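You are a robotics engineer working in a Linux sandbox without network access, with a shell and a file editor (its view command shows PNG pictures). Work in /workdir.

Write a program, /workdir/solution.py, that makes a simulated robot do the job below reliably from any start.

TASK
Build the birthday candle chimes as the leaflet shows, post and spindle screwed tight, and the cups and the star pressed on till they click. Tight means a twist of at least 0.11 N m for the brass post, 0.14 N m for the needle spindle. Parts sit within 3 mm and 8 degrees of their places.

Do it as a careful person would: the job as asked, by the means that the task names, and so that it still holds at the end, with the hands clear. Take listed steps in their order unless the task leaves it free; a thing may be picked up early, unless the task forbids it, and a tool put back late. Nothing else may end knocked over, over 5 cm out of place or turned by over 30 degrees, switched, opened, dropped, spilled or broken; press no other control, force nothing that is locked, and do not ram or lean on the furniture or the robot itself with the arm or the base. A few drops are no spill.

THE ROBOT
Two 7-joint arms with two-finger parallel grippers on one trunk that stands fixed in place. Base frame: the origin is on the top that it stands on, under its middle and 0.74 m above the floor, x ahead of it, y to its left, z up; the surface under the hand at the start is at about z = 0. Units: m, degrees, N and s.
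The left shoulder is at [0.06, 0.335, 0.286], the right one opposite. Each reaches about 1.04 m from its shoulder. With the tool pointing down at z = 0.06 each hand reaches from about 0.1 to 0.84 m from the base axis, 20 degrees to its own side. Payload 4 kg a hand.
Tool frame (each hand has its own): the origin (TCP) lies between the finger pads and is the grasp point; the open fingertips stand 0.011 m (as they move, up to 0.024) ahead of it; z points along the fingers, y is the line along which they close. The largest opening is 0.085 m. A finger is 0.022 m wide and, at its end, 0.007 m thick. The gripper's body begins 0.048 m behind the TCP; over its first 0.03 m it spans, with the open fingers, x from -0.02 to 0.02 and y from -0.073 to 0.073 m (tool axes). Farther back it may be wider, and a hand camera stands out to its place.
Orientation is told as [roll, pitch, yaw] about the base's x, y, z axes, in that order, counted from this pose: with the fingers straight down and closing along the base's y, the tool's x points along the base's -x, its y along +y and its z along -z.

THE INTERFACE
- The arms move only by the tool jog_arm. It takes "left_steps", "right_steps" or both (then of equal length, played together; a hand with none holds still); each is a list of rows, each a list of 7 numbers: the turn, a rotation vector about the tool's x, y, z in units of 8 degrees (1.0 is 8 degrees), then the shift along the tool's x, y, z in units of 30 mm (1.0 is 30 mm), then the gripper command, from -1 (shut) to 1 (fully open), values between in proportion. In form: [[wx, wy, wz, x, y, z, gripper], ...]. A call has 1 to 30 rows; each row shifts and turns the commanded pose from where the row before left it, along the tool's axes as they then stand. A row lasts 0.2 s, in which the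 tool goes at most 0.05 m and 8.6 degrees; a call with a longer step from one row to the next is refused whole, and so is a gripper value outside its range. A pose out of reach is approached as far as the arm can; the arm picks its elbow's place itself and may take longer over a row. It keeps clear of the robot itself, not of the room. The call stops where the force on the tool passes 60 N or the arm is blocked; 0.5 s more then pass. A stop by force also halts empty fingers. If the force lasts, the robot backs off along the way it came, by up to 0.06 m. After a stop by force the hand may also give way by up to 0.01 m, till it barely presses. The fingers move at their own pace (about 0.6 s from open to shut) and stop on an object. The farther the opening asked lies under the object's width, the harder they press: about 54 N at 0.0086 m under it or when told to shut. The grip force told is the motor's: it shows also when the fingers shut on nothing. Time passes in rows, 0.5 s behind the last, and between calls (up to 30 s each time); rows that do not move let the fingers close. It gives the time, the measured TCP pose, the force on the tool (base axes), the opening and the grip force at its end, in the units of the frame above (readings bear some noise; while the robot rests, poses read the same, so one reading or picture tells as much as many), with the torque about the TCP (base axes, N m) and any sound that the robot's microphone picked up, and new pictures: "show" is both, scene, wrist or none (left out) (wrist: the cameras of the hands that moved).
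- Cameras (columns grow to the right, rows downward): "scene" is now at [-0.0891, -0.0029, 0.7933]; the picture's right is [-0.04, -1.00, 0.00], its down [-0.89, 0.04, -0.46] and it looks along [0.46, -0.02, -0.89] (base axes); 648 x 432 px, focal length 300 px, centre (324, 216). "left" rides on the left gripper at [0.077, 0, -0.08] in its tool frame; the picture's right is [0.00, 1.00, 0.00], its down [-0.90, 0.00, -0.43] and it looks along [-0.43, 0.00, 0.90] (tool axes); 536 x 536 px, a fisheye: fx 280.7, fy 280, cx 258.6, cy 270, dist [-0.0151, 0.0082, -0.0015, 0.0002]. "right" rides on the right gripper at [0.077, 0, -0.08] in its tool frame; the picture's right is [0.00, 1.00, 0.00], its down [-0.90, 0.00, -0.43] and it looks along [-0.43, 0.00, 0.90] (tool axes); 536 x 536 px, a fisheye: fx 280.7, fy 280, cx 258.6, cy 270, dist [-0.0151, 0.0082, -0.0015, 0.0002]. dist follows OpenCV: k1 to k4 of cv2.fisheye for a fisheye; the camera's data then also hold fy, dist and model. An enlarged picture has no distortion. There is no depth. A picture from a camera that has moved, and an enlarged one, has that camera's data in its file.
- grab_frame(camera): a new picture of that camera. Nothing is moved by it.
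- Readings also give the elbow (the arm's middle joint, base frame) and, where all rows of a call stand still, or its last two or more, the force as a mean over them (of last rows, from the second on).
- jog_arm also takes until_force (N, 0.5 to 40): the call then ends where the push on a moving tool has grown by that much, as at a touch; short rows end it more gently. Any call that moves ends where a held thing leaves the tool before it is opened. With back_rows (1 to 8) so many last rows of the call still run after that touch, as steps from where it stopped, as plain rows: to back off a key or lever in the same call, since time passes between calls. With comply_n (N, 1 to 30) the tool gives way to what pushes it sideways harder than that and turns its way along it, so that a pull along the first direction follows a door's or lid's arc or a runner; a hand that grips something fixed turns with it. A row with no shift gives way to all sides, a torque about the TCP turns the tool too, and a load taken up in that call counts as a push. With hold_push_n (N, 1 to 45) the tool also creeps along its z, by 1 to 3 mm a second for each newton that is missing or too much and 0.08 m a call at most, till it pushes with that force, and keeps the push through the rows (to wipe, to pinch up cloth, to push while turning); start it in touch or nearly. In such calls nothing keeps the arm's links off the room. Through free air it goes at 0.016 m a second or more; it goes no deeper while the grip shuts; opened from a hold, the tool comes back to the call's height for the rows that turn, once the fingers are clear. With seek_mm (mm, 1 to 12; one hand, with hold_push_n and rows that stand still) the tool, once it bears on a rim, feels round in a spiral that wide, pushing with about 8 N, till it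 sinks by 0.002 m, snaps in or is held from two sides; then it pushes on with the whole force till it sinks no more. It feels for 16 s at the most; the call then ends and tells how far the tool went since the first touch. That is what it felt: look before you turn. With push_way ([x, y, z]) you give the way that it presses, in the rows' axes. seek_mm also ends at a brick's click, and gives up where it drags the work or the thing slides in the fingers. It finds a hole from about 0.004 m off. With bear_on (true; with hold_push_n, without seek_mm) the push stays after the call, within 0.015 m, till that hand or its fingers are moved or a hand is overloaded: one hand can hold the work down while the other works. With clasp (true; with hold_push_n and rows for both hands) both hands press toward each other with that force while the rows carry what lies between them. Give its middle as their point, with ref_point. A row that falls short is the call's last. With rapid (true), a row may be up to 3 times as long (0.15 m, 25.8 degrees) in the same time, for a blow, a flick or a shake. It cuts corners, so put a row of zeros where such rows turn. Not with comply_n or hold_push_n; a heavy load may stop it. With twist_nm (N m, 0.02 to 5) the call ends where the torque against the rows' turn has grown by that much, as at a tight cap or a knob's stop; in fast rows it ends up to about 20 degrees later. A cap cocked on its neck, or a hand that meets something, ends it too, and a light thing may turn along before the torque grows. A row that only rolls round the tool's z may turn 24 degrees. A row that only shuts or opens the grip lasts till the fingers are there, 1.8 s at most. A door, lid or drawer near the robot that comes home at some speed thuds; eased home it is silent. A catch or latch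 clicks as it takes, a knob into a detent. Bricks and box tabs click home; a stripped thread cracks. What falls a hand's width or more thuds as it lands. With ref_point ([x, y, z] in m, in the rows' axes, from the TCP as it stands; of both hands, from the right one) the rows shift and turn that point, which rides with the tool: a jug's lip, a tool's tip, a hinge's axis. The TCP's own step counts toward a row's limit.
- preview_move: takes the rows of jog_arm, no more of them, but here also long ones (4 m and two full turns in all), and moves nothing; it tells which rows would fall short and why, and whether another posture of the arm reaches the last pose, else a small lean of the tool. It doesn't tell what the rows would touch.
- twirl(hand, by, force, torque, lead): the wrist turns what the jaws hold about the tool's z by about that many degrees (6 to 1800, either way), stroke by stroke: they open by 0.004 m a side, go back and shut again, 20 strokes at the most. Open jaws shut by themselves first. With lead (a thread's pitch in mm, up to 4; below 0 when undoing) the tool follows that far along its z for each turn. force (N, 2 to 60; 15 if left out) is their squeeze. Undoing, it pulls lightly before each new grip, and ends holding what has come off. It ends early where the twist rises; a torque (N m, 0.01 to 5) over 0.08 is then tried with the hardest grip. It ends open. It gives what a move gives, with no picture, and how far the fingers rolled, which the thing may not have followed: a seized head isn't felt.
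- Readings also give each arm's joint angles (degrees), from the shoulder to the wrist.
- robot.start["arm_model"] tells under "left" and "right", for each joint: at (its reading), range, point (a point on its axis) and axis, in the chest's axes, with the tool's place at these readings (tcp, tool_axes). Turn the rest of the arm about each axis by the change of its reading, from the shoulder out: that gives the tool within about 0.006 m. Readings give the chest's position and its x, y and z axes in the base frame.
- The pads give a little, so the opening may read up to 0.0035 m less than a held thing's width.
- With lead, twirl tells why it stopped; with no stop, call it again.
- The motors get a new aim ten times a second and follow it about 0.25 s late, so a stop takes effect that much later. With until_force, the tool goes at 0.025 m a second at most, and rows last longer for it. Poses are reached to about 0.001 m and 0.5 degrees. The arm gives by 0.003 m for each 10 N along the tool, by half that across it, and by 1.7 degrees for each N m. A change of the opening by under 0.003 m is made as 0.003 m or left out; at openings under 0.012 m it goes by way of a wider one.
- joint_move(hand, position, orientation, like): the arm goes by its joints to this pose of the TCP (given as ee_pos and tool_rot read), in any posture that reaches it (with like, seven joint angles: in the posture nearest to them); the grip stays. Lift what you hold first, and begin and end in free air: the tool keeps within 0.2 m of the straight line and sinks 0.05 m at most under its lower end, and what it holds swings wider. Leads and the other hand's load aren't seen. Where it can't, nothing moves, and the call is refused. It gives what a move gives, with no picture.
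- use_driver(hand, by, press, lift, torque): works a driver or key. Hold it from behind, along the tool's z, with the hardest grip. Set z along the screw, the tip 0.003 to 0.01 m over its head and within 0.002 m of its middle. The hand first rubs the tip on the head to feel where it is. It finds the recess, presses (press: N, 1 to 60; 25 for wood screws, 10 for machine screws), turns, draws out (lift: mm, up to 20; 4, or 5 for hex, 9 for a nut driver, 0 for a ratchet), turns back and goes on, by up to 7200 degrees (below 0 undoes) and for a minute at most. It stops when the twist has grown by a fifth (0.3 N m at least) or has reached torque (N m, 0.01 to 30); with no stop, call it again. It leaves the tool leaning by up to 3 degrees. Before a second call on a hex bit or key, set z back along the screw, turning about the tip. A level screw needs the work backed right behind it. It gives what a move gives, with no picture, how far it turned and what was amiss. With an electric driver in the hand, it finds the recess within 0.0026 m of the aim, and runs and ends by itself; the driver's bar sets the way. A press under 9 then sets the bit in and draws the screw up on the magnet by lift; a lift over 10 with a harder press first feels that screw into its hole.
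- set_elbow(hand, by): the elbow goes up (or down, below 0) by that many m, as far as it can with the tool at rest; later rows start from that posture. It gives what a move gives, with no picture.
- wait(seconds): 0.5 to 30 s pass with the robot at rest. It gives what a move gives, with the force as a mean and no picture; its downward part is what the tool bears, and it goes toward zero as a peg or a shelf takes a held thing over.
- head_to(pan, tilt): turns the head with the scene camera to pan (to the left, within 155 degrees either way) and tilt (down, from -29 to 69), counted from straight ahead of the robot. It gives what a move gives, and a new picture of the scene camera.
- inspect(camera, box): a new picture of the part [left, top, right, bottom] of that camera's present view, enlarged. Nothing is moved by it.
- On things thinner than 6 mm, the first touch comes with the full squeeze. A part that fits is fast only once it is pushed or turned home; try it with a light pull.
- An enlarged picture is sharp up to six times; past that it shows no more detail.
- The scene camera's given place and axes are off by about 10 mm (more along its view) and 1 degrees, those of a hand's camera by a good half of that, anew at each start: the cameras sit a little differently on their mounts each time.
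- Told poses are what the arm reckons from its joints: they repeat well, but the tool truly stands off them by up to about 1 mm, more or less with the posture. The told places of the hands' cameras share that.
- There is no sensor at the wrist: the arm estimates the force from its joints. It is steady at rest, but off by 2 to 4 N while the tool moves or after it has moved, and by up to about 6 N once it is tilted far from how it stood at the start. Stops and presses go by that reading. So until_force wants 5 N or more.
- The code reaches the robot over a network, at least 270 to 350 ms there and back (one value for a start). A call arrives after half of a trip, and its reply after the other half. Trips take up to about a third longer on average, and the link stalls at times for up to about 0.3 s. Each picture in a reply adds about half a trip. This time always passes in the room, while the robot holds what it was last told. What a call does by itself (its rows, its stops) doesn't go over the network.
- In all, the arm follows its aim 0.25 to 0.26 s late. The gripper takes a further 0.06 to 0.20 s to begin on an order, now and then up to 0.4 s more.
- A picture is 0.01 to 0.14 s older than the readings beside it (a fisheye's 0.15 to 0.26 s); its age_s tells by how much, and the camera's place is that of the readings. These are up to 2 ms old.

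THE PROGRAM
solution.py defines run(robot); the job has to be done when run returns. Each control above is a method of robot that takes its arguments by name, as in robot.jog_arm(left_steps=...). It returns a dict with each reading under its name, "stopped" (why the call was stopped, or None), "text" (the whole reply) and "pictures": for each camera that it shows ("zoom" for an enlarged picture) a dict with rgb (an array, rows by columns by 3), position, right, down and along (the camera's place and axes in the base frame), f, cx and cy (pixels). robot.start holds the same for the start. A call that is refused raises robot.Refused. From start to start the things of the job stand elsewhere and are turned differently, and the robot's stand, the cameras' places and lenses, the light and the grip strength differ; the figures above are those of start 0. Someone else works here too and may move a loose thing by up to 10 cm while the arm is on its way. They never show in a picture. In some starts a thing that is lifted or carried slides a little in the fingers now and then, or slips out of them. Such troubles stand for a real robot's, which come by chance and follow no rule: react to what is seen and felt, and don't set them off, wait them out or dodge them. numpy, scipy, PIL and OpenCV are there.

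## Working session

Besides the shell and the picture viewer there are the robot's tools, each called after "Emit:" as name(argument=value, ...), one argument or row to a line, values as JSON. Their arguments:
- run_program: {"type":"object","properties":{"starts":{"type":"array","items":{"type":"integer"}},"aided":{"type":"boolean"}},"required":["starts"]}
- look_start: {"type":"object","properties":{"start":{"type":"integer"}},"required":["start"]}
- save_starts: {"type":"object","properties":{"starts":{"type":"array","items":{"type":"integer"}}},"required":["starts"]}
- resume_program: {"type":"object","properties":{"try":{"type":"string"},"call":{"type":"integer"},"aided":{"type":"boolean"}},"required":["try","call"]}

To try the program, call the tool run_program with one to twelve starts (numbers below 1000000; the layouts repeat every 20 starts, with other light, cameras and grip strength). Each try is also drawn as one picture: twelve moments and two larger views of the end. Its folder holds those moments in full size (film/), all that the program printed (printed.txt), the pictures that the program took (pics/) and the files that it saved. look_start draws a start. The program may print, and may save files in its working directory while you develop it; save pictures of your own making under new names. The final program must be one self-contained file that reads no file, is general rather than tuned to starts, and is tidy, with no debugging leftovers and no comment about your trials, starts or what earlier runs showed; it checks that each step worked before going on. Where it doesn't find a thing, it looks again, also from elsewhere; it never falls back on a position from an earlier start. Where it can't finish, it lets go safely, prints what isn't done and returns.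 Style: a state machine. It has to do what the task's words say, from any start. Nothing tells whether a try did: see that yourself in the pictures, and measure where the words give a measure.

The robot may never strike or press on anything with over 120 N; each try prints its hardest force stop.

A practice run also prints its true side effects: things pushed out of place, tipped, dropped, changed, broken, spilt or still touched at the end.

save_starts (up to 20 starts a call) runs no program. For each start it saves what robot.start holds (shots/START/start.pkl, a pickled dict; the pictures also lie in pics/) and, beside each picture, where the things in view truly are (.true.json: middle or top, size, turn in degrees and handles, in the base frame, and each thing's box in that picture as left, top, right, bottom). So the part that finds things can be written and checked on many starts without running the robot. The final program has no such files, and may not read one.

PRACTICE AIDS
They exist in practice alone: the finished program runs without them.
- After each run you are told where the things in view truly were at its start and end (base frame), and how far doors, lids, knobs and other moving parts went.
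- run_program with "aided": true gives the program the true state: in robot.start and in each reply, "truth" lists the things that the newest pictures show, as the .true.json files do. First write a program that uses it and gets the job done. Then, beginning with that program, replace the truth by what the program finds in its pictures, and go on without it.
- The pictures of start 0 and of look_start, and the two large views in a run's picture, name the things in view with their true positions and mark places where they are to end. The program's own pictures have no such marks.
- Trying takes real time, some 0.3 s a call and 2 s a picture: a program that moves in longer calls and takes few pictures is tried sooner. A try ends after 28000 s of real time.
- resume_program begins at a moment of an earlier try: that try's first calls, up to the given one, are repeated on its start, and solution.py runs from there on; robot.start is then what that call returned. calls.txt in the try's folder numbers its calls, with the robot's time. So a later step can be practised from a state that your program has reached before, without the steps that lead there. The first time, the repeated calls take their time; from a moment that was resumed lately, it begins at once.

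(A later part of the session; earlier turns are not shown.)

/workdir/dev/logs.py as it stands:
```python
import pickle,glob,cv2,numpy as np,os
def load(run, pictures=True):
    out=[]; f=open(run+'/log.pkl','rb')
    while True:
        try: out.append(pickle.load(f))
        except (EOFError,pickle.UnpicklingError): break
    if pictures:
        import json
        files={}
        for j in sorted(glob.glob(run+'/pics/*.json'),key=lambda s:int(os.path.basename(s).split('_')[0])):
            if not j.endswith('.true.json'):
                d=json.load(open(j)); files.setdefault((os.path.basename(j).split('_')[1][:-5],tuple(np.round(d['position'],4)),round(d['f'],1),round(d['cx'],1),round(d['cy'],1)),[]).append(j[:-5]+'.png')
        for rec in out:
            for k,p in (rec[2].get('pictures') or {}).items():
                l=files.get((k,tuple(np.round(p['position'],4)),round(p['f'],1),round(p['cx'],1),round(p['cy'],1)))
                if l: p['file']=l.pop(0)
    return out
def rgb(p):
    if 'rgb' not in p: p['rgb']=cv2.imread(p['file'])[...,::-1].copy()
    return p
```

```bash
cd /workdir; sed -n 300,570p dev/src/i_job.py; cat dev/view.py; cat dev/calls.py; cat dev/truth.py; ls runs | tail -30
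```

```text
            if seats:
                arm, self.part = min(itertools.product(self.arms, loose), key=lambda pair: self.delay(*pair))
                self.seat = max(seats, key=lambda seat: norm(seat.pose[:3, 3] - arm.shoulder))
                self.use(arm)
                return State.FIND
        return State.INSPECT

    def options(self, around):
        """The plans for the part, the best first. Those that only lay it elsewhere come after the good ones."""
        def cost(plan):
            return (plan.cost + (plan.arm is not self.arm) + (plan.place is None) * (RELAY + 2 * part.moves)
                    + 1.5 * sum(alike(failure, plan.grasp) for failure in part.failures))

        part = self.part
        direct = sorted((plan for arm in self.arms for plan in plans(arm, part, self.seat, around)), key=cost)
        good, poor = [plan for plan in direct if cost(plan) <= RELAY], [plan for plan in direct if cost(plan) > RELAY]
        yield from good
        yield from sorted(poor + [plan for arm in self.arms for plan in pinches(arm, part, around)], key=cost)

    def plan(self):
        """Chooses the arm and the grasp."""
        part, around = self.part, self.around(self.part)
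        for plan in self.options(around):
            self.use(plan.arm)
            goals = [part.pose @ plan.grasp] + [plan.place] * (plan.place is not None)
            if all(plan.arm.route(goal, around.coarse) for goal in goals):
                self.chosen = plan
                return State.APPROACH
        self.arm.cramped = True
        if self.tries > 3:
            self.things.remove(part)
        raise Trouble(f"there is no way to grasp the {part.kind.name}")

    # States that move a part

    def approach(self):
        """Stops short of the part and looks again, from close by."""
        part, plan, arm, others = self.part, self.chosen, self.arm, self.others(self.part)
        arm.open_to(plan.grip.opening)
        self.go(part.pose @ plan.grasp @ at(0, 0, -NEAR))
        self.views.append(self.close_up(part))
        rough = locate(part.kind, part.pose, self.views, others).pose
        prior = known_to([1, 1, 0.3], 1, lever=part.middle - rough[:3, 3])
        found = fit(part.kind.shape, rough, prior, self.views[-1:], others, 2 * MM)
        if found.score < SEEN:
            raise Trouble(f"the {part.kind.name} is no longer there")
        part.pose = found.pose
        if np.isfinite(self.around(part).costs(arm, plan.grip, (part.pose @ plan.grasp)[None])[0]):
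            return State.PICK
        if len(self.views) > 3:
            raise Trouble(f"the {part.kind.name} is hard to get at")
        return State.PLAN

    def pick(self):
        """Grips the part and lifts it clear."""
        part, plan, arm = self.part, self.chosen, self.arm
        self.reach_in(part.pose @ plan.grasp)
        arm.close_on(plan.grip)
        self.lay = righted(part, plan.grip, plan.grasp)
        arm.take(part, plan.grasp)
        for either in self.arms:
            either.snapped = False
        arm.move(raised(arm.pose, LIFT), pace=6)
        return State.SET_DOWN if plan.place is None else State.CARRY

    def carry(self):
        """Brings the part over its seat, and makes sure on the way that the base still stands where it did."""
        part, seat, arm = self.part, self.seat, self.arm
        for last in False, True:
            tools = np.array([seat.pose @ turned("z", turn) @ inv(arm.held) for turn in TURNS[spins(part.kind)]])
            costs = self.around().costs(arm, self.chosen.grip, raised(tools, (seat.step.loose + 2) * MM))
            top = max(thing.points[:, 2].max() for thing in self.assembly())
            height = max(top + 0.015 - seat.pose[2, 3], (seat.step.entry + 25) * MM, 0.06 * (seat.carrier is self.base))
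            self.go(*(raised(goal, height) for goal in easiest(arm, tools, costs)))
            if last or self.follow_base([arm.look(seat.carrier.middle, 0.22)], 8):
                return State.INSERT
            self.find_base()

    def aim(self):
        """Sees how the part sits in the fingers and where its carrier stands. Gives the part's pose in its seat."""
        part, seat, arm, carrier = self.part, self.seat, self.arm, self.seat.carrier
        view, lever = self.close_up(part), apply(arm.pose, 0.018 * Z) - part.pose[:3, 3]
        still, slid = (fit(part.kind.shape, part.pose, known_to(shift, turn, arm.pose, lever), [view], reach=reach * MM)
                       for shift, turn, reach in [([1, 0.3, 0.7], [0.7, 3, 0.7], 3), ([5, 0.4, 5], [1, 15, 1], 8)])
        found = slid if slid.score > still.score + 0.08 else still
        if found.score > SEEN - 0.1:
            part.pose, arm.held = found.pose, inv(arm.pose) @ found.pose
        wobble = 2 if carrier.kind in (BRACKET, WHEEL) else 0.2
        found, pose = self.refit(carrier, [self.close_up(carrier)], [2, 2, 0.5], wobble), seat.pose
        if found.score > SEEN - 0.1:
            self.correct(carrier, found.pose)
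            pose = found.pose @ seat.step.places[seat.number]
        spin = heading((inv(pose) @ tipped(part.pose, part.pose[:3, 2], Z))[:, 0])
        return pose @ turned("z", spin - wrap(spin, 90) * bool(part.kind.period))

    def insert(self):
        """Lowers the part into its seat by touch.

        A part that catches on the rim feels round for the way in. The spindle always does, as it enters by so little,
        and the star never, as it would tip out of the fingers. Further tries aim a little farther and nearer, for
        distance is what the camera tells worst.
        """
        part, seat, step, arm = self.part, self.seat, self.seat.step, self.arm
        caught = (step.loose + max(2.5, 0.35 * (step.entry - step.loose))) * MM
        for farther in 0, 1.3, -1.3, 2.5:
            arm.move(raised(arm.pose, (seat.pose - part.pose)[2, 3] + (step.entry + 15) * MM), pace=15)
            pose = self.aim()
            tool = frame(farther * MM * np.cross(arm.pose[:3, 1], Z)) @ pose @ inv(arm.held)
            arm.settle(raised(tool, (step.entry + 3) * MM))
            arm.feel(raised(tool, (step.loose - 4) * MM))
            if part.kind is SPINDLE or (part.kind is not STAR and (part.pose - pose)[2, 3] > caught):
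                arm.push(8, seek_mm=3)
            if (part.pose - pose)[2, 3] < caught:
                yaw = heading((pose if part.kind.period else seat.pose)[:, 0])
                arm.load, part.seat = None, seat
                part.pose = frame(seat.pose[:3, 3] + step.loose * MM * Z, rot("z", yaw))
                self.release()
                return State.CHECK
        raise Trouble(f"the {part.kind.name} does not go in")

    def set_down(self):
        """Lays the held part down in the open, to take it up in a better way."""
        arm = self.arm
        self.part = arm.load
        self.part.moves += 1
        goals = lay_downs(arm, self.arms, self.lay, self.seat, self.around())
        goal = goals[self.go(*(raised(goal, 0.02) for goal in goals))]
        arm.feel(raised(goal, -3 * MM))
        self.release()
        return State.REVIEW

    # States that fasten a part

    def clicked(self):
        return any(arm.snapped for arm in self.arms)

    def press(self):
        """Presses the part down harder and harder till it clicks. A cup that was not heard is tried with a pull."""
        part, hold = self.part, self.part.seat.step.hold
        self.take_hold(hold, self.from_above)
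        arm = self.arm
        arm.close_on(hold)
        idle = arm.force[2]
        for force in 12, 22, 32, 45:
            if not self.clicked():
                arm.push(force)
        if not self.clicked():
            arm.feel(raised(arm.pose, -4 * MM), pace=0.7, force=8)
        arm.ease(idle)
        part.fast = self.clicked()
        if not part.fast and part.kind is CUP:
            part.fast = arm.feel(raised(arm.pose, 4 * MM), pace=0.7, force=5)
            arm.feel(raised(arm.pose, -5 * MM), pace=0.7, force=10)
        if part.fast:
            part.pose[2, 3] = part.seat.pose[2, 3]
        if part.kind is STAR:
            self.square_star()
        self.release()
        if not part.fast:
            raise Trouble(f"the {part.kind.name} did not click")
        return State.CHOOSE

    def square_star(self):
        """Turns the held star, and the wheel with it, to stand along the bracket."""
        star, arm = self.part, self.arm
        turn = wrap(heading(self.of_kind(BRACKET)[0].pose[:, 0]) - heading(star.pose[:, 0]), 180)
        if abs(arm.roll - turn) > 160:
            turn -= math.copysign(180, turn)
        arm.jog(arm.rolls(-turn))
        for thing in star, star.seat.carrier:
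            thing.pose = thing.pose @ turned("z", turn)

    def screw(self):
        """Runs the part down what is left of its thread, in long strokes with a grip that slips when it is down."""
        part, hold = self.part, self.part.seat.step.hold
        strokes = round((part.pose - part.seat.pose)[2, 3] / ADVANCE)
        if strokes:
            grasp = self.take_hold(hold, self.from_above)
            arm = self.arm
            for _ in range(strokes):
                arm.jog(arm.rolls(-STROKE / 2 - arm.roll))
                arm.move(frame((part.pose @ grasp)[:3, 3], tipped(arm.pose, arm.pose[:3, 2], -Z)[:3, :3]))
                arm.close_on(hold)
                arm.jog([arm.row(shift=(0, 0, 1))] + arm.rolls(STROKE + np.degrees(1 / hold.width)))
                arm.open_to(hold.opening)
                part.pose = raised(part.pose, -ADVANCE)
            arm.move(arm.pose @ at(0, 0, -60), pace=15)
        return State.TIGHTEN

    def tighten(self):
        """Turns the part by its collar till the twist is well over what is asked."""
        part, step = self.part, self.part.seat.step
        grip, (tools, costs) = replace(step.kind.grip, squeeze=9), grasps(step.kind, (0, 25, 30, 35))

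        def strokes(arm):
            spots = self.around(part).costs(arm, grip, part.pose @ tools, costs)
            return part.pose @ tools, np.mean([np.roll(spots, turns, 0) for turns in range(4)], 0)

        grasp = self.take_hold(grip, strokes)
        arm, idle = self.arm, []
        for _ in range(4):
            for turn in range(0, 13, 3):
                arm.move(part.pose @ turned("z", -turn) @ grasp)
                idle.append(arm.twist_about(part.middle))
            arm.close_on(grip)
            part.fast = self.twists(np.mean(idle) + step.twist + 0.13)
            if part.fast:
                self.release()
                return State.REVIEW
            arm.open_to(grip.opening)
            arm.move(*(part.pose @ turned("z", -turn) @ grasp for turn in range(40, -1, -8)))
        part.pose = raised(part.pose, ADVANCE)
        raise Trouble(f"the {part.kind.name} still turns")

    def twists(self, torque):
        """Turns the held part in small steps, bearing down so that the base stays. Tells if the torque is reached."""
        arm, axis, readings, reached = self.arm, self.part.middle, [], False
        arm.lift(-2.5 * MM)
        while len(readings) < (6 if reached else 12):
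            arm.wheel_about(axis, 3)
            readings.append(arm.twist_about(axis))
            reached |= sum(readings[-3:]) / 3 > torque and len(readings) >= 3
        arm.lift(2.5 * MM)
        return reached

    # States that end

    def recover(self):
        """Gets the hand clear and free, then lets the job go on from what is known."""
        arm, part = self.arm, self.part
        arm.note(self.robot.wait(seconds=1))
        if self.chosen:
            part.failures.append(self.chosen.grasp)
            self.chosen = None
        if arm.load:
            arm.attempt(raised(arm.pose, LIFT), pace=8)
            return State.SET_DOWN
        if arm.squeeze > 4:
            arm.open_to(arm.width + ROOM)
        if part and not part.seat:
            height = (part.points[:, 2] - ground(self.things, part.points)).min()
            part.pose = raised(part.pose, -height * (height > 0.02))
        arm.rise(min(arm.pose[2, 3] + 0.05, 0.3), self.around().coarse)
        return State.REVIEW if all(arm.calibrated for arm in self.arms) else State.CALIBRATE

    def finish(self):
        """Lets go, takes the hand away and tells what is not done."""
        arm = self.arm
        with contextlib.suppress(Trouble, self.robot.Refused):
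            if arm.load:
                arm.feel(raised(arm.pose, -arm.pose[2, 3]), pace=3)
        with contextlib.suppress(Trouble, self.robot.Refused):
            if arm.squeeze > 4:
                self.release()
        with contextlib.suppress(Trouble, self.robot.Refused):
            self.go(arm.home)
        for step in STEPS:
            missing = step.kind.count - len(self.in_place(step))
            if missing:
                print(f"Not done: {step.kind.name}, {missing} of {step.kind.count}.")
        return State.DONE


def run(robot):
    Job(robot).run()
"""view.py RUN out first last : overlays of the best fit of each kind on the pictures of those calls"""
exec(open('/workdir/dev/data.py').read())
from calls import find
KINDS={k.name:k for k in (BASE,BRACKET,WHEEL,POST,CANDLE,BELL,CUP,SPINDLE,STAR,BOARD,RACK)}
class Log:
    def __init__(s,run):
        s.dir=find(run); s.calls=[]; s.views={}; s.states=[]; cards=None
        for name,args,r,*_ in load(s.dir):
            if name=='#view': s.views[r['number']]=r
            elif name=='#state':
                cards=r['snap']['cards'] if r['snap']['cards'] is not None else cards; r['snap']['cards']=cards; s.states.append(r)
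            else: s.calls.append((name,args,r))
    def view(s,n):
        v=s.views[n]; V=View(rgb(s.calls[n][2]['pictures']['zoom'])['rgb'],v['pose'],v['focal'],v['centre'],[(Hand(v['width'],v['width']),v['tool'])]); V.number=n; return V
    def state(s,n): return next(q for q in s.states if q['calls'][0]<n<=q['calls'][1])
    def before(s,n): return [q for q in s.states if q['calls'][1]<n][-1]
    def things(s,n):
        q=s.before(n)['snap']; T=[Thing(KINDS[k],p,None,f,b) for k,p,_,f,b in q['things']]
        for t,(_,_,seat,_,_) in zip(T,q['things']): t.seat=seat and Seat(STEPS[seat[0]],T[seat[1]],seat[2])
        return T
    def job(s,n):
        class R: start=None; Refused=Exception
        R.start=dict(s.calls[0][2]); R.start['pictures']={h:dict(p,rgb=np.zeros((536,536,3))) for h,p in R.start['pictures'].items()}
        job=Job(R); q=s.before(n)['snap']; job.things=T=s.things(n); get=lambda i:None if i is None else T[i]
        job.base,job.part,job.cards,job.arm,job.lay=T[0],get(q['part']),q['cards'],job.arms[q['arm']],q['lay']
        job.seat=q['seat'] and Seat(STEPS[q['seat'][0]],T[q['seat'][1]],q['seat'][2])
        last=[r for _,_,r in s.calls[:s.before(n)['calls'][1]+1] if 'left_ee_pos' in r][-1]
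        for a,d in zip(job.arms,q['arms']): a.note(last); a.camera,a.opening,a.held,a.load,a.calibrated=d['camera'],d['opening'],d['held'],get(d['load']),d['calibrated']
        return job
    def picture(s,n):
        v=s.view(n); im=v.rgb[...,::-1].copy(); best={}
        for k,e,p,sc,ns in s.state(n)['fits']:
            if n in ns and (k not in best or sc>=best[k][1] or s.state(n)['name']=='approach'): best[k]=(p,sc)
        for k,(p,sc) in best.items(): overlay(KINDS[k].shape,p,v,im,gap=7*norm(p[:3,3]-v.eye)/v.focal)
        cv2.putText(im,f"{n} {s.state(n)['name']} "+' '.join(f'{k}{sc:.2f}' for k,(p,sc) in best.items()),(4,18),0,0.6,(255,255,255),2); return im
if __name__=='__main__':
    L=Log(sys.argv[1]); ns=[int(x) for x in sys.argv[3:]]; ns=ns if len(ns)==2 else [min(L.views,key=lambda v:abs(v-n)) for n in ns]; ns=[n for n in L.views if ns[0]<=n<=ns[1]] if len(ns)==2 else ns
    mont([L.picture(n) for n in ns],sys.argv[2],min(len(ns),4 if len(ns)>6 else 3),400 if len(ns)>6 else 500)
"""calls.py RUN first last [t]"""
import sys,glob,re; sys.path.insert(0,'/workdir/dev')
from logs import load
import numpy as np
np.set_printoptions(suppress=True,linewidth=200)
def find(run): return glob.glob(f'/workdir/runs/{run}*')[0] if '_' not in run else glob.glob(f'/workdir/runs/*_start{run.split("_")[1]}')[-1] if run[0]=='_' else f'/workdir/runs/{run}'
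def calls(run):
    out=[]
    for r in load(find(run),False):
        if r[0][0]!='#': out.append(r)
    return out
if __name__=='__main__':
    C=calls(sys.argv[1]); a,b=map(int,sys.argv[2:4])
    for n in range(a,min(b+1,len(C))):
        name,args,r=C[n][:3]; h=args.get('hand') or args.get('camera') or ('left' if 'left_steps' in args else 'right')
        rows=np.array(args.get(h+'_steps',np.zeros((0,7)))); opts={k:(np.round(v,2).tolist()) for k,v in args.items() if not k.endswith('steps') and k not in('hand','camera','box','push_way')}
        s=f'{n} {name[:7]} {h[0]} '
        if len(rows): s+=f'{len(rows)}r d={np.round(rows[:,3:6].sum(0)*30,1).tolist()} w={np.round(rows[:,:3].sum(0)*8,1).tolist()} g{(rows[-1,6]+1)*42.5:.1f} '
        s+=str(opts or '').replace("'","")
        if h+'_ee_pos' in r: s+=f" t{r['time']:.0f} p={np.round(np.array(r[h+'_ee_pos'])*1e3,1).tolist()} r={r[h+'_tool_rot']} F={r[h+'_contact_force']} Tz={r[h+'_ft_torque'][2]} w{r[h+'_width']*1e3:.1f}/{r[h+'_finger_force']:.0f}"
        if r.get('stopped'): s+=' STOP '+r['stopped'][:70]
        if 'refused' in r: s+=' REFUSED '+r['refused'][:200]
        m=re.search('heard:.*',r.get('text','')); s+=' '+m.group(0)[:60] if m else ''
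        if name=='preview_move': s+=r.get('text','')[:40 if 'every row' in r.get('text','') else 260].replace('\n',' ')
        print(s.replace(', ',' '))
        if len(sys.argv)>4: print('    ',' | '.join(l for l in r.get('text','').split('\n') if not re.match(r'(left|right|chest|head|time)',l))[:500])
"""truth.py RUN name first last"""
exec(open('/workdir/dev/view.py').read().split("if __name__")[0])
L=Log(sys.argv[1]); last=None; a,b=map(int,sys.argv[3:5])
for n,(name,_,r) in enumerate(L.calls):
    if a<=n<=b:
        now=[(t['centre'],t['yaw'],t['tilt']) for t in r.get('truth') or [] if sys.argv[2] in t['name'].split()[-1]]
        if now and now!=last: print(n,L.state(n)['name'] if n else '',*now); last=now
025_start48
025_start49
025_start50
025_start51
026_start52
026_start53
026_start54
026_start55
026_start56
026_start57
026_start58
026_start59
026_start60
026_start63
026_start65
026_start69
027_start63
028_start57
029_start80
029_start81
029_start82
029_start83
029_start84
029_start85
029_start86
029_start87
029_start88
029_start89
029_start90
029_start91
```

```bash
cd /workdir; export OMP_NUM_THREADS=1; cat runs/029_start90/printed.txt | head -40; python3 dev/truth.py 029_start90 star 0 2000; python3 dev/calls.py 029_start90 640 680
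```

```text
pick: the fingers closed to 38 mm instead of 42 mm
find: no star lies where one was expected
approach: the star is no longer there
find: no star lies where one was expected
find: no star lies where one was expected
Not done: star, 1 of 1.
end 1575s pos1 cup4 can4 bra1 spi1 bel2 whe1 sta0
0  ([0.199, -0.532, 0.006], -127.0, 97)
666 pick ([0.197, -0.535, 0.006], -118.0, 95)
667 recover ([0.197, -0.535, 0.006], -118.0, 97)
668 recover ([0.199, -0.522, 0.056], -118.0, 97)
670 review ([0.257, -0.01, 0.276], -134.0, 82)
673 choose ([0.226, 0.704, 0.344], -29.0, 82)
674 choose ([0.229, 0.705, 0.342], -29.0, 82)
700 survey ([0.229, 0.705, 0.342], -28.0, 82)
701 survey ([0.271, 0.574, 0.313], -28.0, 82)
707 survey ([0.272, 0.255, 0.312], -28.0, 82)
713 survey ([0.271, 0.054, 0.313], -29.0, 82)
719 survey ([0.271, 0.376, 0.313], -29.0, 82)
720 survey ([0.272, 0.376, 0.313], -29.0, 82)
725 survey ([0.229, 0.704, 0.342], -29.0, 82)
733 survey ([0.229, 0.704, 0.342], -28.0, 82)
734 survey ([0.229, 0.704, 0.342], -29.0, 82)
738 find ([0.229, 0.704, 0.342], -28.0, 82)
776 survey ([0.272, 0.474, 0.312], -28.0, 82)
777 survey ([0.272, 0.475, 0.312], -28.0, 82)
782 survey ([0.273, 0.155, 0.311], -28.0, 82)
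788 find ([0.254, 0.177, 0.182], -28.0, 82)
794 recover ([0.254, 0.177, 0.231], -28.0, 83)
796 review ([0.16, 0.207, 0.006], 171.0, 97)
864 pick ([0.16, 0.206, 0.006], 172.0, 97)
865 pick ([0.16, 0.206, 0.035], 172.0, 97)
866 set_down ([0.161, 0.206, 0.035], 172.0, 97)
867 set_down ([0.391, 0.113, 0.025], 157.0, 97)
868 set_down ([0.391, 0.114, 0.006], 157.0, 97)
640 jog_arm r 2r d=[-0.0 -0.4 11.8] w=[-0.1 -0.2 0.1] g10.0  t1157 p=[237.7 -97.5 241.9] r=[0.2 0.3 145.6] F=[1.6 0.7 -1.2] Tz=0.04 w16.1/31
641 jog_arm r 1r d=[0.4 0.6 -0.3] w=[-0.1 -0.2 0.1] g10.0  t1158 p=[237.5 -98.6 242.1] r=[0.3 -0.2 145.6] F=[0.7 -0.4 -1.8] Tz=-0.02 w16.1/31
642 jog_arm r 20r d=[-0.1 -0.5 28.9] w=[0.0 0.3 0.1] g10.0 {until_force: 6} t1163 p=[237.6 -98.5 218.2] r=[0.2 0.1 145.2] F=[0.2 0.4 1.4] Tz=0.0 w16.1/31 STOP stopped in row 20 (right hand): the force on the tool changed by as mu
643 jog_arm r 1r d=[0.0 0.0 0.0] w=[0.0 0.0 0.0] g25.1  t1164 p=[237.6 -98.5 218.1] r=[0.2 0.1 145.2] F=[0.3 0.8 1.0] Tz=0.0 w24.8/0
644 jog_arm r 3r d=[0.0 -0.0 -35.0] w=[0.0 0.0 -0.0] g25.1  t1166 p=[237.0 -98.8 253.5] r=[0.2 0.1 145.2] F=[1.1 0.8 -2.9] Tz=-0.06 w24.8/0
645 inspect r 
646 preview r 13r d=[385.7 126.7 68.2] w=[0.1 -0.2 85.2] g25.1 every row is in reach
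647 jog_arm r 25r d=[389.9 112.2 68.2] w=[0.1 -0.2 85.2] g25.1  t1173 p=[242.0 -465.2 186.2] r=[-0.1 0.0 60.0] F=[2.2 1.5 0.6] Tz=-0.05 w24.8/0
648 inspect r 
649 inspect r 
650 inspect r 
651 preview r 12r d=[157.9 96.8 -173.7] w=[-0.0 -0.1 -120.0] g25.1 every row is in reach
652 jog_arm r 25r d=[152.4 104.8 -173.7] w=[-0.0 -0.1 -120.0] g25.1  t1183 p=[240.0 -710.2 360.5] r=[-0.1 0.0 179.7] F=[1.8 -0.5 -0.6] Tz=-0.08 w24.8/0
653 preview l 12r d=[762.7 956.2 693.9] w=[-26.7 23.4 96.3] g31.1 left hand would fall short: row 10 (row 10: joint 4 at its end (1 is at the shoulder); short by 0.012 m and 1.0 degrees; another posture of the arm reaches the last pose)
654 preview l 12r d=[843.5 926.4 725.9] w=[-26.7 23.4 96.3] g31.1 every row is in reach
655 jog_arm l 1r d=[0.0 0.0 0.0] w=[0.0 0.0 0.0] g51.6  t1185 p=[240.9 710.2 360.9] r=[0.1 0.4 179.7] F=[0.0 -0.2 -0.9] Tz=-0.05 w52.0/0
656 preview l 12r d=[759.9 942.6 662.7] w=[-26.7 23.4 96.2] g51.6 every row is in reach
657 jog_arm l 30r d=[855.5 683.3 365.5] w=[-25.8 17.5 81.8] g51.6  t1192 p=[398.2 -342.3 329.4] r=[9.2 32.6 100.4] F=[1.1 1.4 -2.7] Tz=-0.11 w52.0/0
658 jog_arm l 14r d=[-50.8 194.2 325.4] w=[-0.9 5.9 14.4] g51.6  t1196 p=[204.3 -510.9 50.7] r=[-0.1 39.9 83.4] F=[1.8 -2.1 -0.2] Tz=-0.18 w52.0/0
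659 inspect l 
660 preview l 4r d=[1.2 -1.0 32.9] w=[-0.4 0.1 0.4] g51.6 every row is in reach
661 jog_arm l 1r d=[0.0 0.0 0.0] w=[0.0 0.0 0.0] g50.8  t1199 p=[204.3 -510.8 51.3] r=[-0.1 39.9 83.3] F=[1.8 -2.0 -0.2] Tz=-0.17 w52.0/0
662 preview l 3r d=[0.9 -1.2 -1.5] w=[-0.4 0.1 0.3] g50.8 every row is in reach
663 jog_arm l 7r d=[0.9 -1.2 -1.5] w=[-0.4 0.1 0.3] g50.8  t1202 p=[205.3 -510.5 52.6] r=[0.0 40.0 82.9] F=[-0.8 0.1 -0.9] Tz=0.11 w52.0/0
664 inspect l 
665 jog_arm l 14r d=[-0.0 -0.1 34.4] w=[0.0 0.2 0.0] g50.8 {until_force: 8} t1207 p=[202.4 -533.1 25.9] r=[0.0 40.0 82.9] F=[0.4 -0.9 0.0] Tz=0.08 w52.0/0
666 jog_arm l 1r d=[0.0 0.0 0.0] w=[0.0 0.0 0.0] g37.8  t1208 p=[202.4 -533.2 26.9] r=[0.0 40.4 82.8] F=[1.4 -1.6 0.4] Tz=-0.05 w38.4/2
667 wait r {seconds: 1} t1210 p=[240.3 -710.1 360.6] r=[0.0 0.0 -179.8] F=[0.8 -0.8 -0.2] Tz=-0.08 w24.8/0
668 jog_arm l 3r d=[22.5 0.0 -46.5] w=[0.0 0.0 0.0] g37.8  t1212 p=[204.8 -520.0 76.5] r=[0.0 40.3 82.9] F=[1.5 -0.6 -1.5] Tz=0.09 w38.4/0
669 preview l 12r d=[-316.9 36.7 -359.6] w=[-2.8 -40.2 7.9] g37.8 every row is in reach
670 jog_arm l 26r d=[-320.2 38.4 -351.6] w=[-2.8 -40.2 7.9] g37.8  t1218 p=[259.3 -22.4 294.0] r=[-0.2 0.1 74.8] F=[0.2 -0.9 -0.3] Tz=-0.04 w38.4/1
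671 inspect l 
672 preview l 12r d=[-768.6 -459.1 -66.7] w=[-0.0 -0.2 -105.2] g37.8 every row is in reach
673 jog_arm l 23r d=[-745.9 -493.3 -66.6] w=[-0.0 -0.2 -105.2] g37.8  t1227 p=[237.8 709.1 362.0] r=[-0.2 -0.3 -179.9] F=[2.3 -0.1 -0.9] Tz=0.18 w38.4/1
674 jog_arm l 1r d=[2.2 -0.9 2.0] w=[-0.2 0.3 0.1] g37.8  t1228 p=[240.7 710.8 359.8] r=[0.0 0.1 180.0] F=[1.7 -1.3 -0.9] Tz=0.11 w38.4/1
675 jog_arm r 3r d=[0.0 -0.1 -39.5] w=[-0.0 -0.0 -0.0] g25.1  t1230 p=[240.7 -709.7 399.8] r=[0.0 0.0 -179.8] F=[1.1 0.5 -0.9] Tz=-0.09 w24.8/0
676 joint_m r {position: [0.33 -0.66 0.4] orientation: [0.0 0.0 130.0] like: [-50.0 15.0 0.0 75.0 0.0 90.0 0.0]} t1235 p=[330.1 -656.9 400.6] r=[0.0 0.1 130.0] F=[2.1 1.3 0.4] Tz=-0.04 w24.8/0
677 preview r 12r d=[-213.6 -11.8 214.2] w=[0.1 -0.1 -65.0] g25.1 every row is in reach
678 jog_arm r 16r d=[-213.6 -11.8 214.2] w=[0.1 -0.1 -65.0] g25.1  t1239 p=[121.0 -547.6 186.0] r=[-0.2 -0.1 -165.0] F=[0.2 -0.2 -0.5] Tz=0.02 w24.8/0
679 inspect r 
680 inspect r 
```

```bash
cd /workdir; export OMP_NUM_THREADS=1; cat runs/029_start87/printed.txt | head -40; python3 dev/truth.py 029_start87 star 0 2000; python3 dev/calls.py 029_start87 690 735
```

```text
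approach: the left arm has no room to go on
approach: the bell is no longer there
insert: the star has left the fingers
find: no star lies where one was expected
find: no star lies where one was expected
find: no star lies where one was expected
approach: the star is no longer there
find: no star lies where one was expected
Not done: star, 1 of 1.
end 1592s pos1 cup4 can4 bra1 spi1 bel2 whe1 sta0
0  ([0.451, -0.273, 0.018], -165.0, 97)
708 pick ([0.452, -0.273, 0.048], -165.0, 97)
710 carry ([0.307, -0.049, 0.269], -2.0, 11)
712 insert ([0.308, -0.049, 0.26], -2.0, 11)
715 insert ([0.31, -0.05, 0.248], -2.0, 11)
716 insert ([0.311, -0.051, 0.246], -2.0, 13)
717 insert ([0.31, -0.05, 0.26], -2.0, 14)
718 insert ([0.31, -0.05, 0.261], -2.0, 14)
719 insert ([0.31, -0.05, 0.26], -2.0, 14)
720 insert ([0.31, -0.052, 0.248], -2.0, 14)
721 insert ([0.31, -0.052, 0.249], -2.0, 13)
722 insert ([0.114, -0.05, 0.04], 71.0, 176)
723 recover ([0.071, -0.011, 0.006], -55.0, 97)
690 jog_arm r 3r d=[0.0 0.0 -35.0] w=[0.0 0.0 -0.0] g25.0  t1242 p=[305.6 -49.6 254.9] r=[0.8 -0.1 -33.8] F=[0.4 -0.8 -0.8] Tz=-0.06 w24.8/0
691 inspect r 
692 preview r 13r d=[-339.6 -29.7 55.6] w=[0.7 -0.3 56.2] g25.0 every row is in reach
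693 jog_arm r 14r d=[-339.6 -29.7 55.6] w=[0.7 -0.3 56.2] g25.0  t1247 p=[449.3 -347.4 199.0] r=[0.0 -0.3 -89.8] F=[0.8 -1.5 -0.1] Tz=0.02 w24.8/0
694 inspect r 
695 inspect r 
696 inspect r 
697 preview r 12r d=[-429.1 82.6 -159.9] w=[0.2 0.2 90.2] g25.0 every row is in reach
698 jog_arm r 25r d=[-425.1 99.3 -159.9] w=[0.2 0.2 90.2] g25.0  t1258 p=[239.4 -709.9 359.0] r=[-0.1 0.1 180.0] F=[-0.7 -0.1 0.1] Tz=0.06 w24.8/0
699 preview l 12r d=[576.8 679.2 569.2] w=[-23.9 23.9 73.5] g45.0 every row is in reach
700 preview l 12r d=[-112.1 467.8 375.3] w=[-37.3 -39.9 -86.3] g45.0 every row is in reach
701 jog_arm l 1r d=[0.0 0.0 0.0] w=[0.0 0.0 0.0] g32.6  t1260 p=[240.1 708.4 361.3] r=[0.0 0.1 -179.9] F=[-0.9 0.0 -2.8] Tz=0.19 w32.8/0
702 preview l 12r d=[576.7 675.3 535.7] w=[-23.9 23.9 73.5] g32.6 every row is in reach
703 jog_arm l 30r d=[753.2 661.2 343.3] w=[-23.9 23.9 73.5] g32.6  t1268 p=[452.2 -256.4 332.3] r=[6.0 35.8 108.5] F=[0.0 -2.0 -4.1] Tz=0.21 w32.8/0
704 jog_arm l 7r d=[-153.4 -21.9 211.8] w=[-0.0 0.0 -0.0] g32.6  t1271 p=[451.3 -257.5 69.3] r=[6.0 35.7 108.5] F=[0.2 -2.2 -4.6] Tz=0.06 w32.8/0
705 inspect l 
706 jog_arm l 15r d=[0.3 -0.9 35.0] w=[-0.1 1.1 -0.1] g32.6 {until_force: 8} t1276 p=[455.3 -278.6 41.0] r=[6.0 36.9 108.5] F=[0.1 -1.6 -3.4] Tz=0.01 w32.8/0
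707 jog_arm l 1r d=[0.0 0.0 0.0] w=[0.0 0.0 0.0] g19.0  t1277 p=[455.5 -278.5 41.7] r=[6.0 36.9 108.5] F=[0.2 -1.5 -3.3] Tz=0.02 w23.6/23
708 jog_arm l 5r d=[18.0 2.5 -23.9] w=[0.0 -0.0 0.0] g19.0  t1278 p=[455.8 -278.7 71.5] r=[6.0 36.9 108.5] F=[-0.3 -2.7 -3.8] Tz=0.07 w23.6/23
709 preview l 14r d=[-17.1 -114.5 -336.3] w=[-15.6 -7.7 -163.8] g19.0 every row is in reach
710 jog_arm l 28r d=[-7.4 -123.2 -337.3] w=[-15.6 -7.7 -163.8] g19.0  t1285 p=[307.0 -25.6 260.6] r=[-0.6 -60.0 -93.0] F=[1.5 -3.9 -5.8] Tz=-0.18 w23.2/22
711 inspect l 
712 jog_arm l 1r d=[8.0 0.0 4.6] w=[0.0 -0.0 0.0] g19.0  t1287 p=[307.3 -25.7 251.1] r=[-0.6 -60.0 -93.1] F=[1.5 -3.8 -5.5] Tz=-0.17 w22.8/22
713 inspect l 
714 inspect l 
715 jog_arm l 2r d=[9.1 2.0 5.9] w=[-0.2 4.1 0.5] g19.0  t1290 p=[309.5 -26.2 240.7] r=[0.9 -55.9 -94.3] F=[0.4 -3.3 -5.5] Tz=-0.07 w22.8/22
716 jog_arm l 10r d=[11.9 -0.3 8.1] w=[0.3 -0.0 -0.1] g19.0 {until_force: 6} t1292 p=[310.2 -26.6 238.8] r=[1.2 -56.2 -94.5] F=[1.8 -3.6 -4.3] Tz=-0.07 w22.8/21 STOP stopped in row 5 (left hand): the force on the tool changed by as much
717 jog_arm l 1r d=[-11.5 0.2 -7.7] w=[0.0 0.0 0.0] g19.0  t1293 p=[309.0 -26.4 253.3] r=[0.4 -55.7 -93.9] F=[0.2 -3.9 -5.2] Tz=-0.03 w22.8/21
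718 inspect l 
719 inspect l 
720 jog_arm l 2r d=[9.1 0.3 8.5] w=[0.3 -0.2 0.3] g19.0  t1295 p=[309.8 -28.2 240.2] r=[0.3 -56.3 -94.3] F=[1.4 -3.7 -4.7] Tz=-0.12 w22.8/21
721 jog_arm l 1r d=[-0.7 -0.5 -0.4] w=[-0.1 0.4 0.1] g19.0  t1296 p=[309.6 -28.3 241.0] r=[1.4 -55.8 -95.2] F=[1.1 -2.6 -4.7] Tz=-0.15 w22.8/21
722 jog_arm l 10r d=[11.6 -0.5 7.9] w=[0.3 -0.1 -0.4] g19.0 {until_force: 6} t1298 p=[309.8 -28.1 238.7] r=[0.8 -56.0 -94.7] F=[1.6 -3.8 -5.4] Tz=-0.24 w18.0/0 STOP stopped in row 5 (left hand): the force on the tool changed by as much heard: thud
723 wait r {seconds: 1} t1300 p=[239.8 -709.7 359.3] r=[-0.1 0.1 -180.0] F=[-0.4 -0.1 0.1] Tz=0.07 w24.8/0 heard: thud
724 jog_arm l 3r d=[-32.2 0.3 -41.7] w=[-0.0 0.0 -0.0] g19.0  t1302 p=[309.7 -11.6 288.5] r=[0.8 -55.9 -94.6] F=[0.8 -3.6 -5.0] Tz=-0.26 w18.0/0
725 preview l 7r d=[-89.3 -26.5 14.2] w=[38.3 31.2 100.6] g19.0 every row is in reach
726 jog_arm l 17r d=[-92.1 -18.1 13.2] w=[38.3 31.2 100.6] g19.0  t1306 p=[229.4 -27.2 293.9] r=[-0.2 -0.2 164.8] F=[-1.1 -0.8 -2.6] Tz=0.18 w18.0/0
727 inspect l 
728 preview l 12r d=[-101.2 -769.1 -64.8] w=[-0.2 0.2 -15.2] g19.0 every row is in reach
729 jog_arm l 28r d=[-95.3 -770.3 -64.9] w=[-0.2 0.2 -15.2] g19.0  t1316 p=[239.0 710.7 358.0] r=[0.1 0.0 -179.9] F=[-0.2 0.3 -2.7] Tz=0.09 w18.0/0
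730 preview r 12r d=[547.7 -404.0 73.0] w=[0.0 -0.1 -105.0] g25.0 every row is in reach
731 jog_arm r 23r d=[565.0 -378.0 72.9] w=[0.0 -0.1 -105.0] g25.0  t1322 p=[324.0 -123.5 286.8] r=[-0.2 0.0 -74.9] F=[0.3 -0.4 0.3] Tz=0.05 w24.8/0
732 inspect r 
733 inspect r 
734 inspect r 
735 wait r {seconds: 1} t1328 p=[324.1 -123.5 286.9] r=[-0.1 0.0 -74.9] F=[0.3 -0.3 0.2] Tz=0.06 w24.8/0
```

```bash
cd /workdir; export OMP_NUM_THREADS=1; python3 dev/view.py 029_start87 /tmp/v87.png 705 711 713 714 718 719 && echo ok; cat dev/aims.py; grep -n "insert" runs/029_start87/trace.txt | tail -5
```

```text
ok
exec(open('/workdir/dev/view.py').read().split("if __name__")[0])
want=sys.argv[1]
for d in sorted(sum((glob.glob(f'/workdir/runs/{a}_*') for a in sys.argv[2:]),[])):
    run=os.path.basename(d); L=Log(run)
    for k,s in enumerate(L.states):
        if s['name']!='insert' or not s['fits'] or s['fits'][0][0]!=want: continue
        (_,e,p,sc,ns),(_,_,p2,sc2,_)=s['fits'][:2]; q=p2 if sc2>sc+0.08 else p
        w=max(s['fits'][2:5],key=lambda f:f[3]); tool=L.views[ns[0]]['tool']
        tr=L.calls[w[4][0]][2].get('truth') or []; tr0=L.calls[ns[0]][2].get('truth') or []
        if k and run.endswith('XX'): print(tr)
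        def mid(tr,name):
            for t in tr:
                if name in t['name']: return np.array(t.get('middle',t.get('centre',t.get('top'))))
        tw,ts=mid(tr,'wheel'),mid(tr0,'star'); tb=mid(tr,'base')
        if tw is None or ts is None: print(run,'no truth',[t['name'] for t in tr][:3]); continue
        fwd=unit(tool[:3,2]*[1,1,0]); side=np.cross(Z,fwd); P=lambda v:np.round([v@fwd*1e3,v@side*1e3],1)
        peg=apply(w[2],0.09*Z); before=apply(w[1],0.09*Z); sm=apply(q,STAR.shape.middle)
        calls=L.calls[s['calls'][0]+1:s['calls'][1]+1]; seeks=sum('seek_mm' in a for _,a,_ in calls)
        print(run,'lean %.0f'%angle(tool[:3,2],-Z),'peg-true',P(peg-tw),'prior-true',P(before-tw),'wheel-base',P(tw-tb) if tb is not None else '','star-true',P(sm-ts),'tilt %.1f'%angle(w[2][:3,2],Z),'sc %.2f'%w[3],'seeks',seeks,s['result'][-12:])
101:  792 #462 r insert   spindle  cpu 0.3 spi0.73 spi0.75 pos0.79 -> CHECK
125: 1116 #623 l insert   bell     cpu 0.3 bel0.72 bel0.73 bra0.53 -> CHECK
133: 1178 #654 l insert   bell     cpu 0.4 bel0.72 bel0.73 bra0.59 -> CHECK
141: 1229 #682 r insert   wheel    cpu 0.3 whe0.70 whe0.70 spi0.71 -> CHECK
149: 1285 #711 l insert   star     cpu 1.0 whe0.20 whe0.25 sta0.21 sta0.19 whe0.58 whe0.20 whe0.18 -> TROUBLE the star has left the fingers
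```

View /tmp/v87.png

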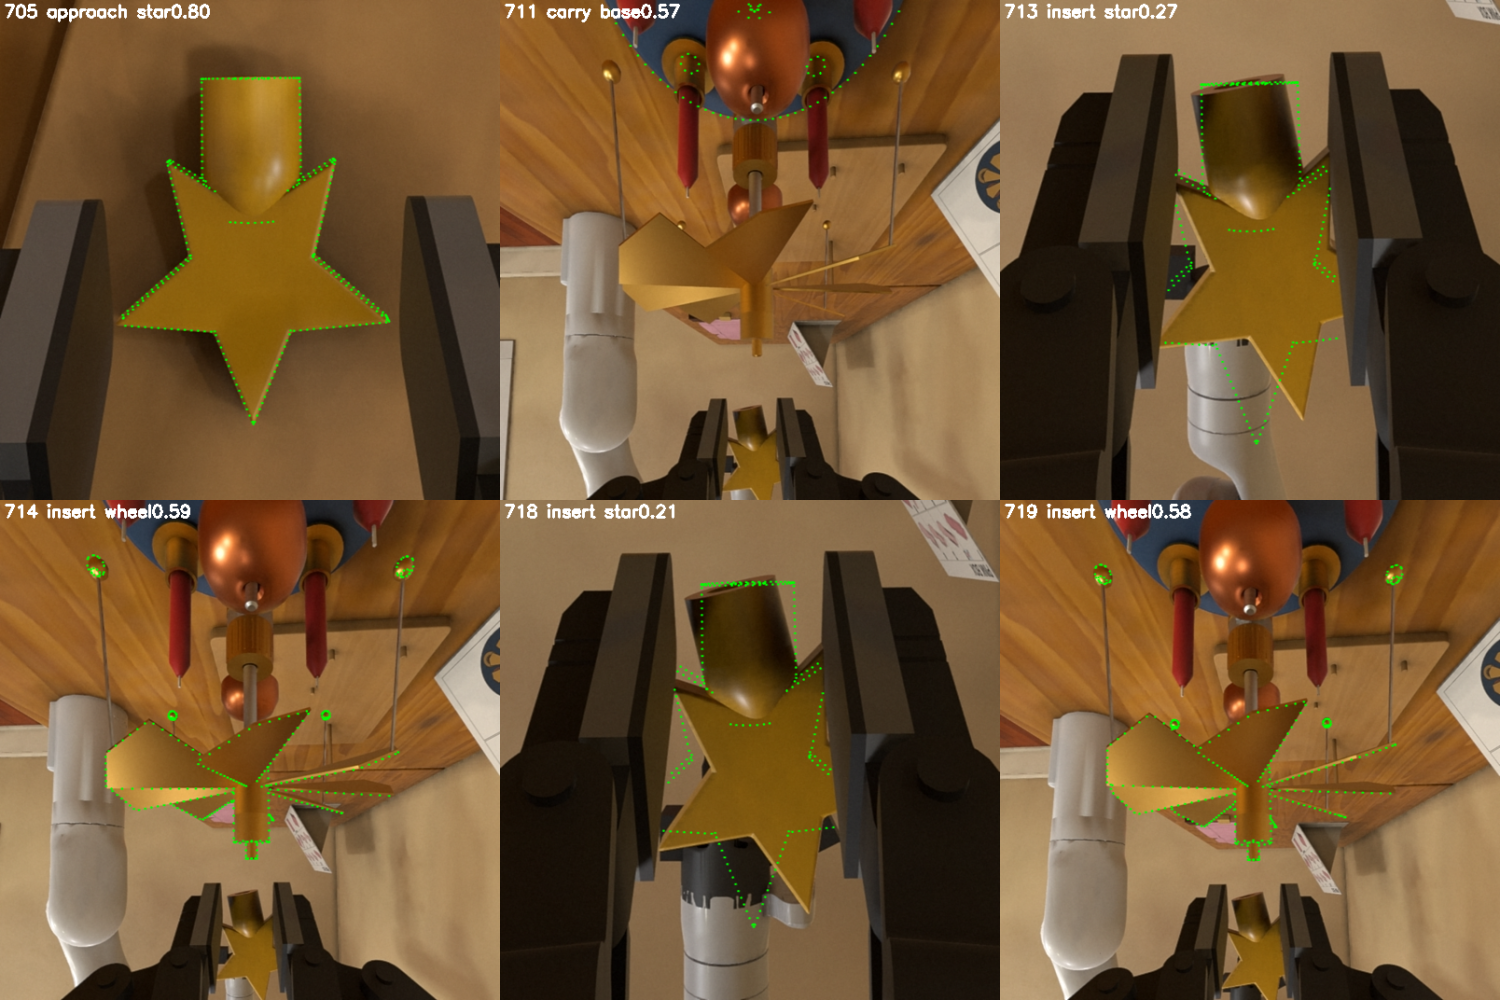

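```bash
cd /workdir; export OMP_NUM_THREADS=1; python3 dev/truth.py 029_start83 star 0 760; python3 dev/calls.py 029_start83 688 722 | cut -c1-210; python3 dev/view.py 029_start83 /tmp/v83.png 686 718 && echo ok
```

```text
0  ([0.157, -0.297, 0.006], 162.0, 97)
669 pick ([0.157, -0.297, 0.006], 161.0, 97)
670 pick ([0.157, -0.297, 0.036], 161.0, 97)
671 recover ([0.157, -0.297, 0.036], 161.0, 98)
672 recover ([0.159, -0.296, 0.006], 158.0, 97)
691 pick ([0.159, -0.296, 0.006], 158.0, 96)
692 pick ([0.158, -0.296, 0.036], 158.0, 96)
694 carry ([0.213, 0.051, 0.27], -94.0, 12)
696 insert ([0.213, 0.052, 0.26], -94.0, 12)
697 insert ([0.213, 0.051, 0.26], -94.0, 12)
699 insert ([0.214, 0.052, 0.247], -94.0, 12)
700 insert ([0.215, 0.05, 0.249], -94.0, 12)
701 insert ([0.215, 0.051, 0.246], -94.0, 13)
702 insert ([0.215, 0.051, 0.26], -94.0, 14)
703 insert ([0.215, 0.051, 0.261], -94.0, 14)
705 insert ([0.215, 0.051, 0.248], -94.0, 13)
706 insert ([0.216, 0.051, 0.248], -94.0, 13)
707 insert ([0.216, 0.051, 0.246], -94.0, 14)
708 insert ([0.216, 0.051, 0.261], -94.0, 14)
709 insert ([0.215, 0.051, 0.261], -94.0, 14)
710 insert ([0.215, 0.051, 0.26], -94.0, 14)
711 insert ([0.214, 0.052, 0.248], -94.0, 14)
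712 insert ([0.213, 0.052, 0.246], -94.0, 14)
713 insert ([0.213, 0.052, 0.26], -94.0, 14)
716 insert ([0.217, 0.051, 0.248], -94.0, 14)
717 insert ([0.217, 0.051, 0.246], -94.0, 14)
719 recover ([0.217, 0.051, 0.276], -94.0, 14)
721 set_down ([0.453, 0.326, 0.025], -54.0, 96)
722 set_down ([0.453, 0.328, 0.006], -54.0, 97)
748 pick ([0.453, 0.327, 0.006], -54.0, 97)
749 pick ([0.454, 0.327, 0.036], -54.0, 97)
750 carry ([0.453, 0.327, 0.036], -54.0, 97)
752 carry ([0.454, 0.328, 0.378], -54.0, 96)
753 carry ([0.39, -0.046, 0.386], 131.0, 51)
755 carry ([0.212, 0.054, 0.27], -95.0, 1)
757 insert ([0.213, 0.054, 0.26], -95.0, 1)
758 insert ([0.213, 0.054, 0.26], -95.0, 0)
759 insert ([0.213, 0.054, 0.26], -95.0, 1)
760 insert ([0.213, 0.054, 0.248], -95.0, 1)
688 jog_arm r 15r d=[168.1 -65.9 103.0] w=[14.7 -39.9 54.1] g32.6  t1242 p=[162.1 -275.9 53.0] r=[6.6 -43.7 -116.8] F=[-0.7 2.4 2.9] Tz=0.09 w32.6/0
689 inspect r 
690 jog_arm r 14r d=[0.6 0.6 33.4] w=[-0.2 -1.3 0.2] g32.6 {until_force: 8} t1247 p=[155.9 -298.7 29.4] r=[7.2 -44.6 -117.2] F=[-0.1 1.8 2.9] Tz=0.13 w32.6/0
691 jog_arm r 1r d=[0.0 0.0 0.0] w=[0.0 0.0 0.0] g19.0  t1248 p=[156.0 -298.2 28.7] r=[7.0 -44.9 -117.0] F=[0.3 1.6 2.6] Tz=0.08 w23.5/24
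692 jog_arm r 5r d=[-21.2 2.6 -21.1] w=[0.0 0.0 0.0] g19.0  t1250 p=[155.1 -298.4 59.0] r=[7.0 -44.9 -117.0] F=[0.5 1.0 1.7] Tz=0.0 w23.5/24
693 preview r 13r d=[29.8 159.6 -318.4] w=[7.8 49.5 -128.2] g19.0 every row is in reach
694 jog_arm r 27r d=[24.9 169.6 -312.6] w=[7.8 49.5 -128.2] g19.0  t1257 p=[235.5 51.8 265.5] r=[0.3 52.0 -5.0] F=[1.5 3.6 0.7] Tz=0.59 w22.8/23
695 inspect r 
696 jog_arm r 1r d=[-8.4 -0.0 6.5] w=[-0.0 -0.0 0.0] g19.0  t1259 p=[235.7 51.8 254.7] r=[0.2 52.0 -5.0] F=[1.5 3.2 1.3] Tz=0.61 w22.8/23
697 inspect r 
698 inspect r 
699 jog_arm r 2r d=[-10.0 0.0 6.5] w=[0.5 0.4 0.0] g19.0  t1262 p=[236.3 52.0 242.0] r=[-0.6 52.4 -5.2] F=[1.2 3.1 0.4] Tz=0.45 w22.8/23
700 jog_arm r 1r d=[0.3 -0.2 -0.8] w=[-0.1 0.0 -0.1] g19.0  t1263 p=[237.3 50.8 243.3] r=[-0.6 52.4 -5.2] F=[1.0 2.9 0.2] Tz=0.43 w22.8/22
701 jog_arm r 10r d=[-11.1 0.9 9.4] w=[-0.1 0.0 -0.1] g19.0 {until_force: 6} t1265 p=[237.6 51.8 240.7] r=[-0.6 52.4 -5.2] F=[1.5 3.3 1.3] Tz=0.48 w22.8/22 STOP stopped in row 6 (right hand): the force on the t
702 jog_arm r 1r d=[11.1 -0.1 -8.6] w=[0.0 -0.0 -0.0] g19.0  t1266 p=[237.1 51.4 255.0] r=[0.0 52.4 -4.7] F=[1.1 3.4 -0.3] Tz=0.35 w22.8/22
703 inspect r 
704 inspect r 
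705 jog_arm r 2r d=[-10.1 0.4 7.0] w=[0.3 0.1 0.5] g19.0  t1269 p=[237.4 51.8 242.4] r=[-0.6 52.3 -5.2] F=[0.9 3.0 1.0] Tz=0.51 w22.8/22
706 jog_arm r 1r d=[0.0 -0.1 -0.5] w=[0.1 0.2 0.2] g19.0  t1270 p=[238.5 51.7 242.3] r=[-1.5 52.8 -6.5] F=[0.8 3.3 0.9] Tz=0.54 w22.8/23
707 jog_arm r 10r d=[-10.4 0.1 8.8] w=[0.2 -0.3 -0.6] g19.0 {until_force: 6} t1272 p=[237.4 51.8 240.5] r=[-1.0 52.6 -5.6] F=[0.6 3.4 1.3] Tz=0.48 w22.8/22 STOP stopped in row 5 (right hand): the force on the t
708 jog_arm r 1r d=[11.2 -0.1 -8.6] w=[0.0 0.0 -0.0] g19.0  t1273 p=[238.1 51.6 255.2] r=[-1.0 52.5 -5.6] F=[0.3 2.8 -0.6] Tz=0.33 w22.8/22
709 inspect r 
710 inspect r 
711 jog_arm r 2r d=[-8.2 0.5 9.5] w=[-0.3 -0.3 -0.1] g19.0  t1276 p=[235.8 52.1 242.6] r=[-0.3 52.2 -5.4] F=[1.1 2.3 0.6] Tz=0.32 w22.8/22
712 jog_arm r 10r d=[-10.7 0.1 8.6] w=[0.3 0.0 -0.0] g19.0 {until_force: 6} t1277 p=[235.2 52.4 240.9] r=[-0.1 52.4 -5.2] F=[1.6 2.9 1.3] Tz=0.34 w22.8/22 STOP stopped in row 5 (right hand): the force on the to
713 jog_arm r 1r d=[11.0 -0.0 -8.4] w=[0.0 0.0 -0.0] g19.0  t1278 p=[235.4 52.2 254.9] r=[-1.0 52.3 -5.9] F=[1.8 3.3 0.9] Tz=0.39 w22.8/22
714 inspect r 
715 inspect r 
716 jog_arm r 2r d=[-11.5 -0.1 4.6] w=[-0.0 -0.3 -0.3] g19.0  t1281 p=[238.9 51.4 242.5] r=[-0.9 51.9 -5.4] F=[1.1 3.5 1.4] Tz=0.45 w22.8/22
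717 jog_arm r 10r d=[-10.6 0.4 8.5] w=[-0.3 0.1 0.0] g19.0 {until_force: 6} t1283 p=[238.9 51.6 240.6] r=[0.1 52.2 -4.5] F=[1.4 3.2 1.5] Tz=0.46 w22.8/22 STOP stopped in row 5 (right hand): the force on the too
718 wait r {seconds: 1} t1285 p=[238.9 51.6 240.6] r=[0.1 52.2 -4.5] F=[1.4 3.3 1.3] Tz=0.46 w22.8/22
719 jog_arm r 4r d=[23.7 0.0 -18.4] w=[-0.0 -0.0 -0.0] g19.0  t1286 p=[239.0 51.7 270.4] r=[0.1 52.1 -4.5] F=[1.2 3.2 0.7] Tz=0.3 w22.8/22
720 preview r 12r d=[-75.1 229.2 163.6] w=[-3.6 -92.2 -36.0] g19.0 every row is in reach
721 jog_arm r 26r d=[-77.9 225.9 173.4] w=[-3.6 -92.2 -36.0] g19.0  t1293 p=[454.5 327.5 47.2] r=[6.5 -44.9 17.9] F=[1.4 1.8 0.9] Tz=-0.02 w22.8/21
722 jog_arm r 15r d=[15.7 -0.0 15.5] w=[-0.5 -0.1 0.1] g19.0 {until_force: 6} t1297 p=[454.5 329.0 28.4] r=[7.2 -45.2 17.4] F=[0.1 0.2 4.7] Tz=0.01 w22.8/22
ok
```

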